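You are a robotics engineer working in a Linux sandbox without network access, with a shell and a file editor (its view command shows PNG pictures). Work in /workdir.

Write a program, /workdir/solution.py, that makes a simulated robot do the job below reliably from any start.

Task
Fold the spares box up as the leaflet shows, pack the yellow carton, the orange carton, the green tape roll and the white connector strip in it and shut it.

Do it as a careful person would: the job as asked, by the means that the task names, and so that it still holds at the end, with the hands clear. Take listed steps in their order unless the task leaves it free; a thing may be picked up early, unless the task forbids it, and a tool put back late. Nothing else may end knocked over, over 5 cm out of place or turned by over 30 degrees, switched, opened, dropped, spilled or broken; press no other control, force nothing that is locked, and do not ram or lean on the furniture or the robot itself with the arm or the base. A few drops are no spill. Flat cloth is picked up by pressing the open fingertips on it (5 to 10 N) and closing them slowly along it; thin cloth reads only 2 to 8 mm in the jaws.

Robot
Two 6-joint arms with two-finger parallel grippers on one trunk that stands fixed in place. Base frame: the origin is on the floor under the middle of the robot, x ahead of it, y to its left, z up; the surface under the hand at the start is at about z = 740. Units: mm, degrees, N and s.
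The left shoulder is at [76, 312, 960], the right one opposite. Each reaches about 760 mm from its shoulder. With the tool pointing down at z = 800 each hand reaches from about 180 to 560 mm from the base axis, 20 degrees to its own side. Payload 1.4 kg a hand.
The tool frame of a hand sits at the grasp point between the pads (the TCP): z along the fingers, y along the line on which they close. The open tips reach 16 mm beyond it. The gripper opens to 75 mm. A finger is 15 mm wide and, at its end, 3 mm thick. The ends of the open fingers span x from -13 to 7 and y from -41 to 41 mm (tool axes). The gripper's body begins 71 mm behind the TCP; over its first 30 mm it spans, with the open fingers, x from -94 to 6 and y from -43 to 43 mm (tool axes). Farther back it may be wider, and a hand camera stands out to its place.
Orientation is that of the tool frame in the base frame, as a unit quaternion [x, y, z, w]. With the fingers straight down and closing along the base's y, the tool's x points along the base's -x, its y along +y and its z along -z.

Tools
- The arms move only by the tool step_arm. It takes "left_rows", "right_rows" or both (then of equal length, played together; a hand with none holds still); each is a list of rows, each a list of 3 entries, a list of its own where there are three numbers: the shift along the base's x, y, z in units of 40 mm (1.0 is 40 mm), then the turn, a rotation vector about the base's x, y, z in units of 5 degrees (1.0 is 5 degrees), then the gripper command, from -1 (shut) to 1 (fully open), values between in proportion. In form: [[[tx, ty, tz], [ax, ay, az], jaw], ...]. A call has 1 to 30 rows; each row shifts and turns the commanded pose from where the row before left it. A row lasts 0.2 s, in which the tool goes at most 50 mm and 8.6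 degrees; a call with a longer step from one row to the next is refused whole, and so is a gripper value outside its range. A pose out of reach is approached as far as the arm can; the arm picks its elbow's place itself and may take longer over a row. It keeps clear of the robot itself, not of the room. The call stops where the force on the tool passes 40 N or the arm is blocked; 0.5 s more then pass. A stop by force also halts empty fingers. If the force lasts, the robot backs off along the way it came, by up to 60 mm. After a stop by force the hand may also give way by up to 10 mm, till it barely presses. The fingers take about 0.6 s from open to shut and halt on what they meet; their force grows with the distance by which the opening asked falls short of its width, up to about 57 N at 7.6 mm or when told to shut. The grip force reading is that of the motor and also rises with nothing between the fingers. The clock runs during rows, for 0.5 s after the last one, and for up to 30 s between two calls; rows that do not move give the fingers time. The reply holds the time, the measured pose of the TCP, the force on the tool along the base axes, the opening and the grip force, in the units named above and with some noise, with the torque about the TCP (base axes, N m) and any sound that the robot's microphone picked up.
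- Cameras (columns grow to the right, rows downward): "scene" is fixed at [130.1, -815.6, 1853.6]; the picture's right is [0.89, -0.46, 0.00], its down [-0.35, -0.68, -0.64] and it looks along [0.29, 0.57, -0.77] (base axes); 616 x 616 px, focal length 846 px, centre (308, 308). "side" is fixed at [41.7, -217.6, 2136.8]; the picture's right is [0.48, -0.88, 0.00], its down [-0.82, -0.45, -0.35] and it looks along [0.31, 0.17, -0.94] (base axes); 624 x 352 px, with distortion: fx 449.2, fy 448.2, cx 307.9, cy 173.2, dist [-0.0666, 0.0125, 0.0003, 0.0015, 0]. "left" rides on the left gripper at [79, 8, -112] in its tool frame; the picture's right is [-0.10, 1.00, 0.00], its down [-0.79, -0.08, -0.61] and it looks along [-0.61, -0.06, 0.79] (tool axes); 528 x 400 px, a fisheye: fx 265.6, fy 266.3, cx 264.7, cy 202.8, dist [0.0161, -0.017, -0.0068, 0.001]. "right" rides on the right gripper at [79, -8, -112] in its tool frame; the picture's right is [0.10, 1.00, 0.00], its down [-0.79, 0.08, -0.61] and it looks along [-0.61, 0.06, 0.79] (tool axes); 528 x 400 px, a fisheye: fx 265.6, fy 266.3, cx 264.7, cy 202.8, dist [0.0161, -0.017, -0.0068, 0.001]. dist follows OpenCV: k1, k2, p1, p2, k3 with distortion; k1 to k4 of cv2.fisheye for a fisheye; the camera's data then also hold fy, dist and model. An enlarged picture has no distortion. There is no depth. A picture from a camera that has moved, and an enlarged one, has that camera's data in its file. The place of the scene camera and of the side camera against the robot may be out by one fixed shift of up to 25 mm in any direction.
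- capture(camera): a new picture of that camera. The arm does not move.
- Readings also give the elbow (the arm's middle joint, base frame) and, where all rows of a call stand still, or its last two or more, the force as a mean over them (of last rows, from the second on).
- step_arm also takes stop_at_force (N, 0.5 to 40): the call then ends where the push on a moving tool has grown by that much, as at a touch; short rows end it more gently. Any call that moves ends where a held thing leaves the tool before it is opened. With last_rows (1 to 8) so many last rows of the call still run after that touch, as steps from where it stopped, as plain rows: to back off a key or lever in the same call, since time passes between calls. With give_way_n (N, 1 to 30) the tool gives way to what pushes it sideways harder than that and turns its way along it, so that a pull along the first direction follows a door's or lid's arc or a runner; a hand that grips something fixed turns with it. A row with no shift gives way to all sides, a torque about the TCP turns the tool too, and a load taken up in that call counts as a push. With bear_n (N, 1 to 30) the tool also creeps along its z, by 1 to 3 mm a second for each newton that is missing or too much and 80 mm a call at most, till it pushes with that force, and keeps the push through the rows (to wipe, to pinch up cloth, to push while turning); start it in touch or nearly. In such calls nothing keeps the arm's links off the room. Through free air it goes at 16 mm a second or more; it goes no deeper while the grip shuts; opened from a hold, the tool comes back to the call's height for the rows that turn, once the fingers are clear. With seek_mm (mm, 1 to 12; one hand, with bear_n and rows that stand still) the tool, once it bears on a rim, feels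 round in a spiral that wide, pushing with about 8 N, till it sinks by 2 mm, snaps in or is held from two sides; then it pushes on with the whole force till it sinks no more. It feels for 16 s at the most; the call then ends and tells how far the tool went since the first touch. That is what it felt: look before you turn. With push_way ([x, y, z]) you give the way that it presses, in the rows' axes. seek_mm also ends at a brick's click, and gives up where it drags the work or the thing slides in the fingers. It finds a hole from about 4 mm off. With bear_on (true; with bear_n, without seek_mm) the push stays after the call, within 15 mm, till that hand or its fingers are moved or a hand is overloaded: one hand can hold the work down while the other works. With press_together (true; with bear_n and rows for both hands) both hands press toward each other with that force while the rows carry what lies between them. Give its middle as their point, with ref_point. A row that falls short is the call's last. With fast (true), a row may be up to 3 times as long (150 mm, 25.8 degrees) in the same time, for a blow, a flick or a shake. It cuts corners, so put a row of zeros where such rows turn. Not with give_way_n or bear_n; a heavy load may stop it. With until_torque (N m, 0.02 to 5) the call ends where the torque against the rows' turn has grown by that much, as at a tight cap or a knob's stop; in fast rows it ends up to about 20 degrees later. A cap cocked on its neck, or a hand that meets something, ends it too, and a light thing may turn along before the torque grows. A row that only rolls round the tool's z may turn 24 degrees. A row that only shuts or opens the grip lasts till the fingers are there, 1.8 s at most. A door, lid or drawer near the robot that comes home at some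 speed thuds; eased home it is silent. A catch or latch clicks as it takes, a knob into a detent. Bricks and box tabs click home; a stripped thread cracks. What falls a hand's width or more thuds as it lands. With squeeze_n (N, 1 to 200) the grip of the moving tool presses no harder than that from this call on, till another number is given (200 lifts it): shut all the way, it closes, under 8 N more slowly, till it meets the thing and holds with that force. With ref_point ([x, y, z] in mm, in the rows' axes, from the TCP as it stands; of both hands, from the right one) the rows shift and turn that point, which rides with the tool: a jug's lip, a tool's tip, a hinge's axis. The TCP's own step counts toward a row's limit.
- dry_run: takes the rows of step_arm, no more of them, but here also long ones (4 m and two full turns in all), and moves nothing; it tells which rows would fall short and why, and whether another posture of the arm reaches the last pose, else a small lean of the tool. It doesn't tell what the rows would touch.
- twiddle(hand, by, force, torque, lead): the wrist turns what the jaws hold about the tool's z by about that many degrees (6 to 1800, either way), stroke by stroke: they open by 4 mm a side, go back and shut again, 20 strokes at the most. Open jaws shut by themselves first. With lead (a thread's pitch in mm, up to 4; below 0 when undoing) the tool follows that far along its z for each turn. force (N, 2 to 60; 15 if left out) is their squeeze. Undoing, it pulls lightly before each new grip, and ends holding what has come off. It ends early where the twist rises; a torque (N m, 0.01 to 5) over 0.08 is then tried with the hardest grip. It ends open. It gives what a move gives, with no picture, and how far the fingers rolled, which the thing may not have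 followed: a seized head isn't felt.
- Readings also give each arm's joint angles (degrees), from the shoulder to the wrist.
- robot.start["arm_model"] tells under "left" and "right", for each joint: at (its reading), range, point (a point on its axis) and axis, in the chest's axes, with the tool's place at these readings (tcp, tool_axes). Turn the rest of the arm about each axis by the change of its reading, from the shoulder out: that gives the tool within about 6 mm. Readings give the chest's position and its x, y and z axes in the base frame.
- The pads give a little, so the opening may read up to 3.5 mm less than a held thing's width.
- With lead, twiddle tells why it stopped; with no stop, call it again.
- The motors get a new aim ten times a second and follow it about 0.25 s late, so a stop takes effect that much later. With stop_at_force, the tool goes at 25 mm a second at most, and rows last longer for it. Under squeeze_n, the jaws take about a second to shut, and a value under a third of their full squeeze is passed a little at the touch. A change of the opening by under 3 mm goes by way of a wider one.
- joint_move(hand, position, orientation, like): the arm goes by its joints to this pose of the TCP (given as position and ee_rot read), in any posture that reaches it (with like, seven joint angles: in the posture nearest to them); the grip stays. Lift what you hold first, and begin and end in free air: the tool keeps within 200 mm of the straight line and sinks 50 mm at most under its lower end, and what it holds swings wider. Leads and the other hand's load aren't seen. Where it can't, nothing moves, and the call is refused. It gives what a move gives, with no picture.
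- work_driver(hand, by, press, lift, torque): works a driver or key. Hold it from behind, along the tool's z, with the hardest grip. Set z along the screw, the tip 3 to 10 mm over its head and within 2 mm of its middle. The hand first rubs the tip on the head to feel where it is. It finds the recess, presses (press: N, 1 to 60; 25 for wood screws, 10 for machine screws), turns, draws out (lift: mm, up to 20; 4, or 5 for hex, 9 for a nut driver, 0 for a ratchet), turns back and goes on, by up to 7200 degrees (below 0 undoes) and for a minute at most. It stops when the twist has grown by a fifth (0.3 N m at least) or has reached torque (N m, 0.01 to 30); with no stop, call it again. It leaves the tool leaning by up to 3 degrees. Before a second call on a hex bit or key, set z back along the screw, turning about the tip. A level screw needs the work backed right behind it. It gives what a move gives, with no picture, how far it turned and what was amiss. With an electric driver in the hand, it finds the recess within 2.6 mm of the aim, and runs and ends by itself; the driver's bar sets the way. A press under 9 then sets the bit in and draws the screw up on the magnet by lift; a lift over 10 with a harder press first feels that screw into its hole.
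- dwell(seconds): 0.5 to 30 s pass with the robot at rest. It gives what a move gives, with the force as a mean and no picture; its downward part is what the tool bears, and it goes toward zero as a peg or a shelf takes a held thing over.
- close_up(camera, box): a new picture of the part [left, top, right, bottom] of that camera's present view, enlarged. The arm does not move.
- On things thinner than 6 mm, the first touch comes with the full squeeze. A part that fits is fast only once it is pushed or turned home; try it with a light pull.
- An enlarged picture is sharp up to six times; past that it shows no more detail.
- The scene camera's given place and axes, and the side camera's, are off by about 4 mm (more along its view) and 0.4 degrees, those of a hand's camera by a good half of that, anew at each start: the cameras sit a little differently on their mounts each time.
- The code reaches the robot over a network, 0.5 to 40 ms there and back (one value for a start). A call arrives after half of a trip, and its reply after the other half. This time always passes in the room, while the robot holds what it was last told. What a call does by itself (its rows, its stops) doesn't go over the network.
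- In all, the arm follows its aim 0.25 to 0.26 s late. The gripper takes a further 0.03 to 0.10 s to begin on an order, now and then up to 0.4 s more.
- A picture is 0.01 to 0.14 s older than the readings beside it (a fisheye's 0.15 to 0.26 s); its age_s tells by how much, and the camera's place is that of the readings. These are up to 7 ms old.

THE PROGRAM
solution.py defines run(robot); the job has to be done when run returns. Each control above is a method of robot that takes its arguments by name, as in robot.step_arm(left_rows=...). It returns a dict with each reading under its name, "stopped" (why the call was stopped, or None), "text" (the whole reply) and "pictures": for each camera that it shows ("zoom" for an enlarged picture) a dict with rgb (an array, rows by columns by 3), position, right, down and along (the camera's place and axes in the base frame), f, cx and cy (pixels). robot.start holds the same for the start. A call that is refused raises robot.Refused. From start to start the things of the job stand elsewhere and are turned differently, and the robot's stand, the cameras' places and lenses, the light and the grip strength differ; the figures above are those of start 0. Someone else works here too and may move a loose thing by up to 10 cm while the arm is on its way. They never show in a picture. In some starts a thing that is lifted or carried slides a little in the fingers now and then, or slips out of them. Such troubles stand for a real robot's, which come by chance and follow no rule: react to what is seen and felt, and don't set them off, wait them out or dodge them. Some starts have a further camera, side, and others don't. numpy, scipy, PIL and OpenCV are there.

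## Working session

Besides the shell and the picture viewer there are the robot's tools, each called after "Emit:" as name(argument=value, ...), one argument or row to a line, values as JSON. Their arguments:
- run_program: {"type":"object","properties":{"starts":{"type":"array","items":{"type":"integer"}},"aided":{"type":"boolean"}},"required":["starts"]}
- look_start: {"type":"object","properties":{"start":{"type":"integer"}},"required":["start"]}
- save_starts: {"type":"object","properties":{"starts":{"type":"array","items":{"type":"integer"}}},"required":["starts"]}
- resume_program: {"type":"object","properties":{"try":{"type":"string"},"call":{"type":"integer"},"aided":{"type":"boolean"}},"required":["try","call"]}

Start 0 reads:
time_s: 0.0
left_position: [326.1, 524.7, 952.9]
left_ee_rot: [-0.009, 1.0, 0.007, 0.012]
left_force: [-1.4, -0.5, 0.5]
left_torque: [0.04, -0.06, -0.02]
left_finger_gap: 74.9
left_gripper_force: 0.0
left_joint angles: [-36.1, 23.3, 0.0, 82.4, 72.7, 89.9, -35.1]
left_elbow: [162.3, 373.9, 1201.1]
right_position: [309.4, -118.2, 951.9]
right_ee_rot: [-0.006, 1.0, 0.013, 0.001]
right_force: [-0.6, -0.1, 0.1]
right_torque: [0.02, -0.02, 0.01]
right_finger_gap: 75.1
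right_gripper_force: 0.1
right_joint angles: [31.3, 15.6, 0.0, 93.3, 70.4, 88.7, 30.5]
right_elbow: [138.6, -252.1, 1211.0]
chest position: [-0.0, -0.0, 960.0]
chest axes: [[1.0, -0.0002, 0.0], [0.0002, 1.0, 0.0], [0.0, 0.0, 1.0]]
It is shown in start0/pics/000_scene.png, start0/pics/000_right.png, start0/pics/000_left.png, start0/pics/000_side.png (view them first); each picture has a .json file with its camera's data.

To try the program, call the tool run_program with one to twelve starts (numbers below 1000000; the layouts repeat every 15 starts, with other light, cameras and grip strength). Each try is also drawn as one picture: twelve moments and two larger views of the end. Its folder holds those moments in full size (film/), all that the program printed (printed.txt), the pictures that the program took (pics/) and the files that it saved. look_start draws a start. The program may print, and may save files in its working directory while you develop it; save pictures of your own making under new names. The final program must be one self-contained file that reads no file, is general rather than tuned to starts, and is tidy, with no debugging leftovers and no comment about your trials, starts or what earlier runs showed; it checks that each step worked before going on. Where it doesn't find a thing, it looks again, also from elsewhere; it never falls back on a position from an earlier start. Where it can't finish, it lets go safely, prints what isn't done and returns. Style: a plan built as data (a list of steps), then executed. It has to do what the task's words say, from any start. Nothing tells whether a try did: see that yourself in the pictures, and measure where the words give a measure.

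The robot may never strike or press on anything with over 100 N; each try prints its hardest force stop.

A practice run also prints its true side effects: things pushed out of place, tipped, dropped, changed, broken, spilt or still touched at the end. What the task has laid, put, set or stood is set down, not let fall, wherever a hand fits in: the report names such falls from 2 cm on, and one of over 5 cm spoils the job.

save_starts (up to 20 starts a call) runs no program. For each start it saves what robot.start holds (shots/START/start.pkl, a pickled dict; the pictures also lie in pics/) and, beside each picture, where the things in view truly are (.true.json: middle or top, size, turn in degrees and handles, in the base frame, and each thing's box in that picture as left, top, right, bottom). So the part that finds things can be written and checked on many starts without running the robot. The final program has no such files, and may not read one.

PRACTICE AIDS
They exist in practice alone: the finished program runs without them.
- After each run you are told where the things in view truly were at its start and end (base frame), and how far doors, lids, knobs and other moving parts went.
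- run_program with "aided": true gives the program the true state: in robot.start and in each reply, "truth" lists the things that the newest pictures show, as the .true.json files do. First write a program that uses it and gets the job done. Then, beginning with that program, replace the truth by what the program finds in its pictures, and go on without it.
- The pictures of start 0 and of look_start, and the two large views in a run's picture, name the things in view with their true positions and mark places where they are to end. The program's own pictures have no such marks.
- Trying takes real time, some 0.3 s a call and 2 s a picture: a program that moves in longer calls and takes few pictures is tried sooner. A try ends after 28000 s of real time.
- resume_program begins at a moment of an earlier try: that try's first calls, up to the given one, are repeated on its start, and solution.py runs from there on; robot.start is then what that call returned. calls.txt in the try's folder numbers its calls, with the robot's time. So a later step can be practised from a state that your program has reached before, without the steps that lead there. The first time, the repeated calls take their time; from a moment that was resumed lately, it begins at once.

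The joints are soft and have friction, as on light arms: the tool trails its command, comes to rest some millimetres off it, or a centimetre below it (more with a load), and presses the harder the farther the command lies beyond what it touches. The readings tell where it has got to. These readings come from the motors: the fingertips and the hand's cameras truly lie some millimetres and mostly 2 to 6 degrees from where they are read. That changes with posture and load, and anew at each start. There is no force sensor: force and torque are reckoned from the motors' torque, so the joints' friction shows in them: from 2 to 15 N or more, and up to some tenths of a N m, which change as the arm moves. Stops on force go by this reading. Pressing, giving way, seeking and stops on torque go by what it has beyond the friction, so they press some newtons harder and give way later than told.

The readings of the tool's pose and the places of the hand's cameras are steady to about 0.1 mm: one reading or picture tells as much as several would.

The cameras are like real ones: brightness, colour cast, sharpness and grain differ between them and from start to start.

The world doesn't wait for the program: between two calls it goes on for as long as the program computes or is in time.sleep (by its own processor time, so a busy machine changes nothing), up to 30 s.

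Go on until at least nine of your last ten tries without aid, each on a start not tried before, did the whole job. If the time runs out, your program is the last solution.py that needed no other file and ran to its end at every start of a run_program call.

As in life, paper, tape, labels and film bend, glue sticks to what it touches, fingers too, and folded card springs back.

```bash
cd /workdir; ls -laR . | head -50; cat start0/pics/*.json | head -150; nproc; python3 -V
```

```text
.:
total 16
drwxr-xr-x  4 agent agent 4096 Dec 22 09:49 .
drwxr-xr-x 22 root  root  4096 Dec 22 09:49 ..
drwxr-xr-x  2 agent agent 4096 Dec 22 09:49 pics
drwxr-xr-x  3 agent agent 4096 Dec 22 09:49 start0

./pics:
total 8
drwxr-xr-x 2 agent agent 4096 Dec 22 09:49 .
drwxr-xr-x 4 agent agent 4096 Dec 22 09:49 ..

./start0:
total 12
drwxr-xr-x 3 agent agent 4096 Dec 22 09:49 .
drwxr-xr-x 4 agent agent 4096 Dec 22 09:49 ..
drwxr-xr-x 2 agent agent 4096 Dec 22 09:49 pics

./start0/pics:
total 1460
drwxr-xr-x 2 agent agent   4096 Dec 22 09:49 .
drwxr-xr-x 3 agent agent   4096 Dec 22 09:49 ..
-rw-r--r-- 1 agent agent    270 Jan  1  1970 000_left.json
-rw-r--r-- 1 agent agent 313046 Jan  1  1970 000_left.png
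-rw-r--r-- 1 agent agent    272 Jan  1  1970 000_right.json
-rw-r--r-- 1 agent agent 266566 Jan  1  1970 000_right.png
-rw-r--r-- 1 agent agent    197 Jan  1  1970 000_scene.json
-rw-r--r-- 1 agent agent 564979 Jan  1  1970 000_scene.png
-rw-r--r-- 1 agent agent    274 Jan  1  1970 000_side.json
-rw-r--r-- 1 agent agent 316044 Jan  1  1970 000_side.png
{"position": [243.4, 528.7, 1063.0], "right": [0.08, 0.9966, 0.0156], "down": [0.7739, -0.0721, 0.6292], "along": [0.6282, -0.0382, -0.7771], "f": 265.6, "cx": 264.7, "cy": 202.8, "fy": 266.3, "dist": [0.0161, -0.017, -0.0068, 0.001], "model": "fisheye", "age_s": 0.221}{"position": [229.7, -129.7, 1064.2], "right": [-0.1102, 0.9936, 0.0244], "down": [0.7864, 0.0722, 0.6135], "along": [0.6077, 0.0868, -0.7893], "f": 265.6, "cx": 264.7, "cy": 202.8, "fy": 266.3, "dist": [0.0161, -0.017, -0.0068, 0.001], "model": "fisheye", "age_s": 0.172}{"position": [130.1, -815.6, 1853.6], "right": [0.8898, -0.4564, 0.0], "down": [-0.3503, -0.6831, -0.6408], "along": [0.2924, 0.5702, -0.7677], "f": 846.2, "cx": 308.0, "cy": 308.0, "age_s": 0.055}{"position": [41.7, -217.6, 2136.8], "right": [0.4754, -0.8798, 0.0], "down": [-0.8242, -0.4454, -0.3498], "along": [0.3078, 0.1663, -0.9368], "f": 449.2, "cx": 307.9, "cy": 173.2, "fy": 448.2, "dist": [-0.0666, 0.0125, 0.0003, 0.0015, 0], "model": "radial", "age_s": 0.025}2
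Python 3.13.15
```

View /workdir/start0/pics/000_scene.png

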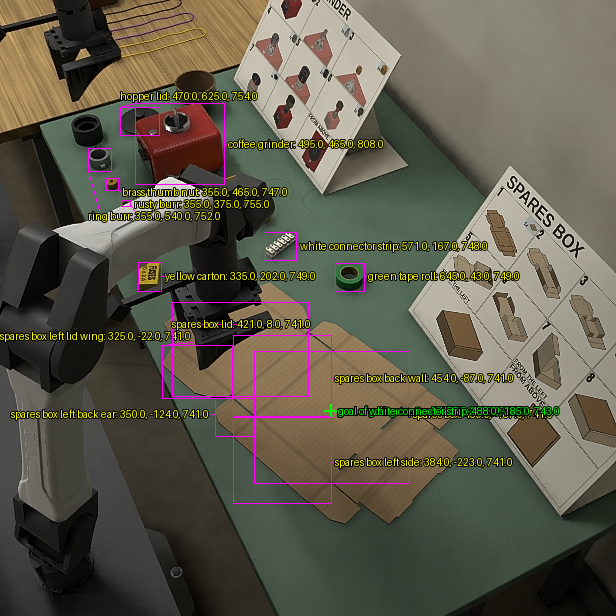

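View /workdir/start0/pics/000_right.png

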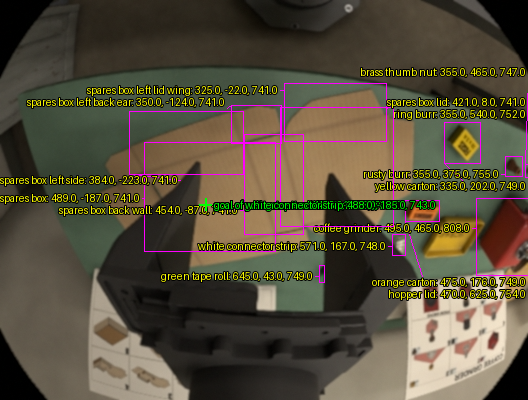

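View /workdir/start0/pics/000_left.png

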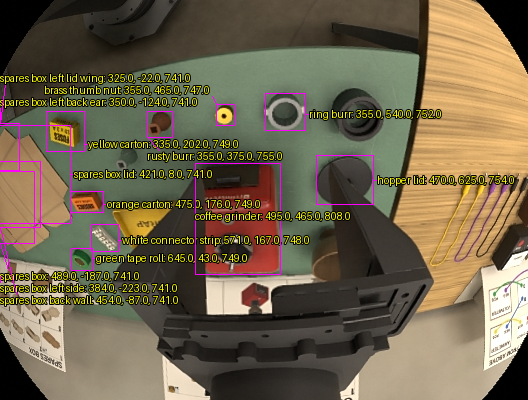

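View /workdir/start0/pics/000_side.png

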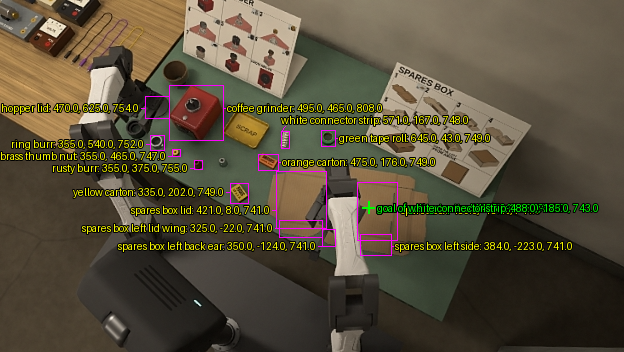

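Emit:
save_starts(
  starts=[0,1,2,3,4,5,6,7,8,9,10,11,12,13,14],
)

```text
shots/0: start.pkl, pics/000_scene.true.json, pics/000_right.true.json, pics/000_left.true.json, pics/000_side.true.json
shots/1: start.pkl, pics/000_scene.true.json, pics/000_right.true.json, pics/000_left.true.json, pics/000_side.true.json
shots/2: start.pkl, pics/000_scene.true.json, pics/000_right.true.json, pics/000_left.true.json, pics/000_side.true.json
shots/3: start.pkl, pics/000_scene.true.json, pics/000_right.true.json, pics/000_left.true.json, pics/000_side.true.json
shots/4: start.pkl, pics/000_scene.true.json, pics/000_right.true.json, pics/000_left.true.json, pics/000_side.true.json
shots/5: start.pkl, pics/000_scene.true.json, pics/000_right.true.json, pics/000_left.true.json, pics/000_side.true.json
shots/6: start.pkl, pics/000_scene.true.json, pics/000_right.true.json, pics/000_left.true.json, pics/000_side.true.json
shots/7: start.pkl, pics/000_scene.true.json, pics/000_right.true.json, pics/000_left.true.json, pics/000_side.true.json
shots/8: start.pkl, pics/000_scene.true.json, pics/000_right.true.json, pics/000_left.true.json, pics/000_side.true.json
shots/9: start.pkl, pics/000_scene.true.json, pics/000_right.true.json, pics/000_left.true.json, pics/000_side.true.json
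shots/10: start.pkl, pics/000_scene.true.json, pics/000_right.true.json, pics/000_left.true.json, pics/000_side.true.json
shots/11: start.pkl, pics/000_scene.true.json, pics/000_right.true.json, pics/000_left.true.json, pics/000_side.true.json
shots/12: start.pkl, pics/000_scene.true.json, pics/000_right.true.json, pics/000_left.true.json, pics/000_side.true.json
shots/13: start.pkl, pics/000_scene.true.json, pics/000_right.true.json, pics/000_left.true.json, pics/000_side.true.json
shots/14: start.pkl, pics/000_scene.true.json, pics/000_right.true.json, pics/000_left.true.json, pics/000_side.true.json
```

```bash
cd /workdir; cat > solution.py <<'E'
from PIL import Image
import pickle
def run(robot):
    s=robot.start
    print({k:v for k,v in s.items() if k!='pictures'})
    print([m for m in dir(robot)])
    for i,(cam,box) in enumerate([('scene',[400,160,616,376]),('scene',[430,300,616,520]),('scene',[420,190,540,310]),('scene',[500,220,616,340]),('scene',[410,270,530,390]),('scene',[490,310,616,440]),('scene',[490,380,616,500]),('side',[360,55,535,205])]):
        r=robot.close_up(camera=cam,box=box)
        Image.fromarray(r['pictures']['zoom']['rgb']).save(f'z{i}.png')
        print(r['text'])
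E
```

```text
(no output)
```

Emit:
run_program(
  starts=[0],
  aided=true,
)

```text
start 0: the program ran to its end; ended at 2 s after 8 calls; force stops 0; side effects: none; picture: runs/002_start0/film.png
truly, at the start (base frame, mm): spares box middle [489.0, -187.0, 741.0], turned 19.0 degrees; yellow carton middle [335.0, 202.0, 749.0], turned -115.0 degrees; spares box inside top [488.0, -185.0, 743.0], turned 19.0 degrees; orange carton middle [475.0, 176.0, 749.0], turned -90.0 degrees; green tape roll middle [645.0, 43.0, 749.0], turned 128.0 degrees; white connector strip middle [571.0, 167.0, 748.0], turned -160.0 degrees; ring burr middle [355.0, 540.0, 752.0], turned -90.0 degrees; spares box left back ear middle [350.0, -124.0, 741.0], turned to 0.0 degrees (shut 90.0, open 0.0); brass thumb nut middle [355.0, 465.0, 747.0], turned -90.0 degrees; spares box left lid wing middle [325.0, -22.0, 741.0], turned to 0.0 degrees (shut 90.0, open 0.0); coffee grinder middle [495.0, 465.0, 808.0], turned -90.0 degrees; spares box left side middle [384.0, -223.0, 741.0], turned to 0.0 degrees (shut 90.0, open 0.0); rusty burr middle [355.0, 375.0, 755.0], turned -90.0 degrees; spares box back wall middle [454.0, -87.0, 741.0], turned to -0.0 degrees (shut 90.0, open 0.0); spares box lid middle [421.0, 8.0, 741.0], turned to 0.0 degrees (shut 90.0, open 0.0); hopper lid middle [470.0, 625.0, 754.0], turned -90.0 degrees
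truly, at the end (base frame, mm): spares box middle [489.0, -187.0, 741.0], turned 19.0 degrees; yellow carton middle [335.0, 202.0, 749.0], turned -115.0 degrees; spares box inside top [488.0, -185.0, 743.0], turned 19.0 degrees; orange carton middle [475.0, 176.0, 749.0], turned -90.0 degrees; green tape roll middle [645.0, 43.0, 749.0], turned 128.0 degrees; white connector strip middle [571.0, 167.0, 748.0], turned -160.0 degrees; ring burr middle [355.0, 540.0, 752.0], turned -90.0 degrees; spares box left back ear middle [350.0, -124.0, 741.0], turned to 0.0 degrees (shut 90.0, open 0.0); brass thumb nut middle [355.0, 465.0, 747.0], turned -90.0 degrees; spares box left lid wing middle [325.0, -22.0, 741.0], turned to 0.0 degrees (shut 90.0, open 0.0); coffee grinder middle [495.0, 465.0, 808.0], turned -90.0 degrees; spares box left side middle [384.0, -223.0, 741.0], turned to 0.0 degrees (shut 90.0, open 0.0); rusty burr middle [355.0, 375.0, 755.0], turned -90.0 degrees; spares box back wall middle [454.0, -87.0, 741.0], turned to -0.0 degrees (shut 90.0, open 0.0); spares box lid middle [421.0, 8.0, 741.0], turned to 0.0 degrees (shut 90.0, open 0.0); hopper lid middle [470.0, 625.0, 754.0], turned -90.0 degrees
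truly, parts that move: spares box left back ear turns from 90 (shut) to 0 (open) degrees: 0 at the start, 0 to 0 on the way, 0 at the end; spares box left lid wing turns from 90 (shut) to 0 (open) degrees: 0 at the start, 0 to 0 on the way, 0 at the end; spares box left side turns from 90 (shut) to 0 (open) degrees: 0 at the start, 0 to 0 on the way, 0 at the end; spares box back wall turns from 90 (shut) to 0 (open) degrees: -0 at the start, -0 to -0 on the way, -0 at the end; spares box lid turns from 90 (shut) to 0 (open) degrees: 0 at the start, 0 to 0 on the way, 0 at the end
: 'turns', 'axis': [0.94, 0.33, 0.0], 'pivot': [446.0, -65.0, 741.0], 'now': 0.0, 'shut_open': [90.0, 0.0]}, {'name': 'hopper lid', 'centre': [470.0, 625.0, 754.0], 'size': [86.0, 86.0, 28.0], 'yaw': -90.0, 'tilt': 0, 'foot_top_z': [740.0, 768.0]}], 'arm_model': {'left': {'at': [-36.09, 23.29, 0.0, 82.38, 72.7, 89.88, -35.1], 'range': [[-148.0, 173.0], [-88.0, 118.0], [0.0, 0.0], [2.0, 175.0], [-88.0, 88.0], [2.0, 178.0], [-118.0, 118.0]], 'point': [[60.0, 300.0, -40.9], [76.2, 311.8, 0.0], [76.2, 311.8, 0.0], [160.5, 373.2, 242.5], [364.2, 521.8, 234.1], [397.8, 546.3, 161.3], [366.8, 523.6, 124.9]], 'axis': [[0.0, 0.0, -1.0], [-0.5891, 0.808, 0.0], [0.0, 0.0, 0.0], [-0.5891, 0.808, 0.0], [-0.5891, 0.808, 0.0], [0.8077, 0.5889, 0.0286], [-0.0244, -0.0151, 0.9996]], 'slides': [False, False, False, False, False, False, False], 'tcp': [326.0, 524.8, -7.2], 'tool_axes': [[-0.9995, -0.0172, -0.0247], [-0.0176, 0.9997, 0.0147], [0.0244, 0.0151, -0.9996]]}, 'right': {'at': [31.26, 15.57, 0.0, 93.25, 70.37, 88.75, 30.53], 'range': [[-148.0, 173.0], [-88.0, 118.0], [0.0, 0.0], [2.0, 175.0], [-88.0, 88.0], [2.0, 178.0], [-118.0, 118.0]], 'point': [[60.0, -300.0, -40.9], [77.1, -289.6, 0.0], [77.1, -289.6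, 0.0], [137.7, -252.8, 254.3], [352.4, -122.4, 232.0], [387.1, -101.4, 158.6], [353.4, -121.0, 122.8]], 'axis': [[0.0, 0.0, 1.0], [-0.519, 0.8548, 0.0], [0.0, 0.0, 0.0], [-0.519, 0.8548, 0.0], [-0.519, 0.8548, 0.0], [-0.8547, -0.5189, -0.014], [0.0006, 0.026, -0.9997]], 'slides': [False, False, False, False, False, False, False], 'tcp': [309.4, -118.2, -8.2], 'tool_axes': [[-0.9999, -0.0129, -0.0009], [-0.0129, 0.9996, 0.026], [0.0006, 0.026, -0.9997]]}}}
['Refused', '__class__', '__delattr__', '__dict__', '__dir__', '__doc__', '__eq__', '__firstlineno__', '__format__', '__ge__', '__getattr__', '__getattribute__', '__getstate__', '__gt__', '__hash__', '__init__', '__init_subclass__', '__le__', '__lt__', '__module__', '__ne__', '__new__', '__reduce__', '__reduce_ex__', '__repr__', '__setattr__', '__sizeof__', '__static_attributes__', '__str__', '__subclasshook__', '__weakref__', '_answer', '_n', 'start']
2.85 times; it has an f, cx and cy of its own
2.80 times; it has an f, cx and cy of its own
5.13 times; it has an f, cx and cy of its own
5.13 times; it has an f, cx and cy of its own
5.13 times; it has an f, cx and cy of its own
4.74 times; it has an f, cx and cy of its own
4.89 times; it has an f, cx and cy of its own
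2.29 times; it has an f, cx and cy of its own
```

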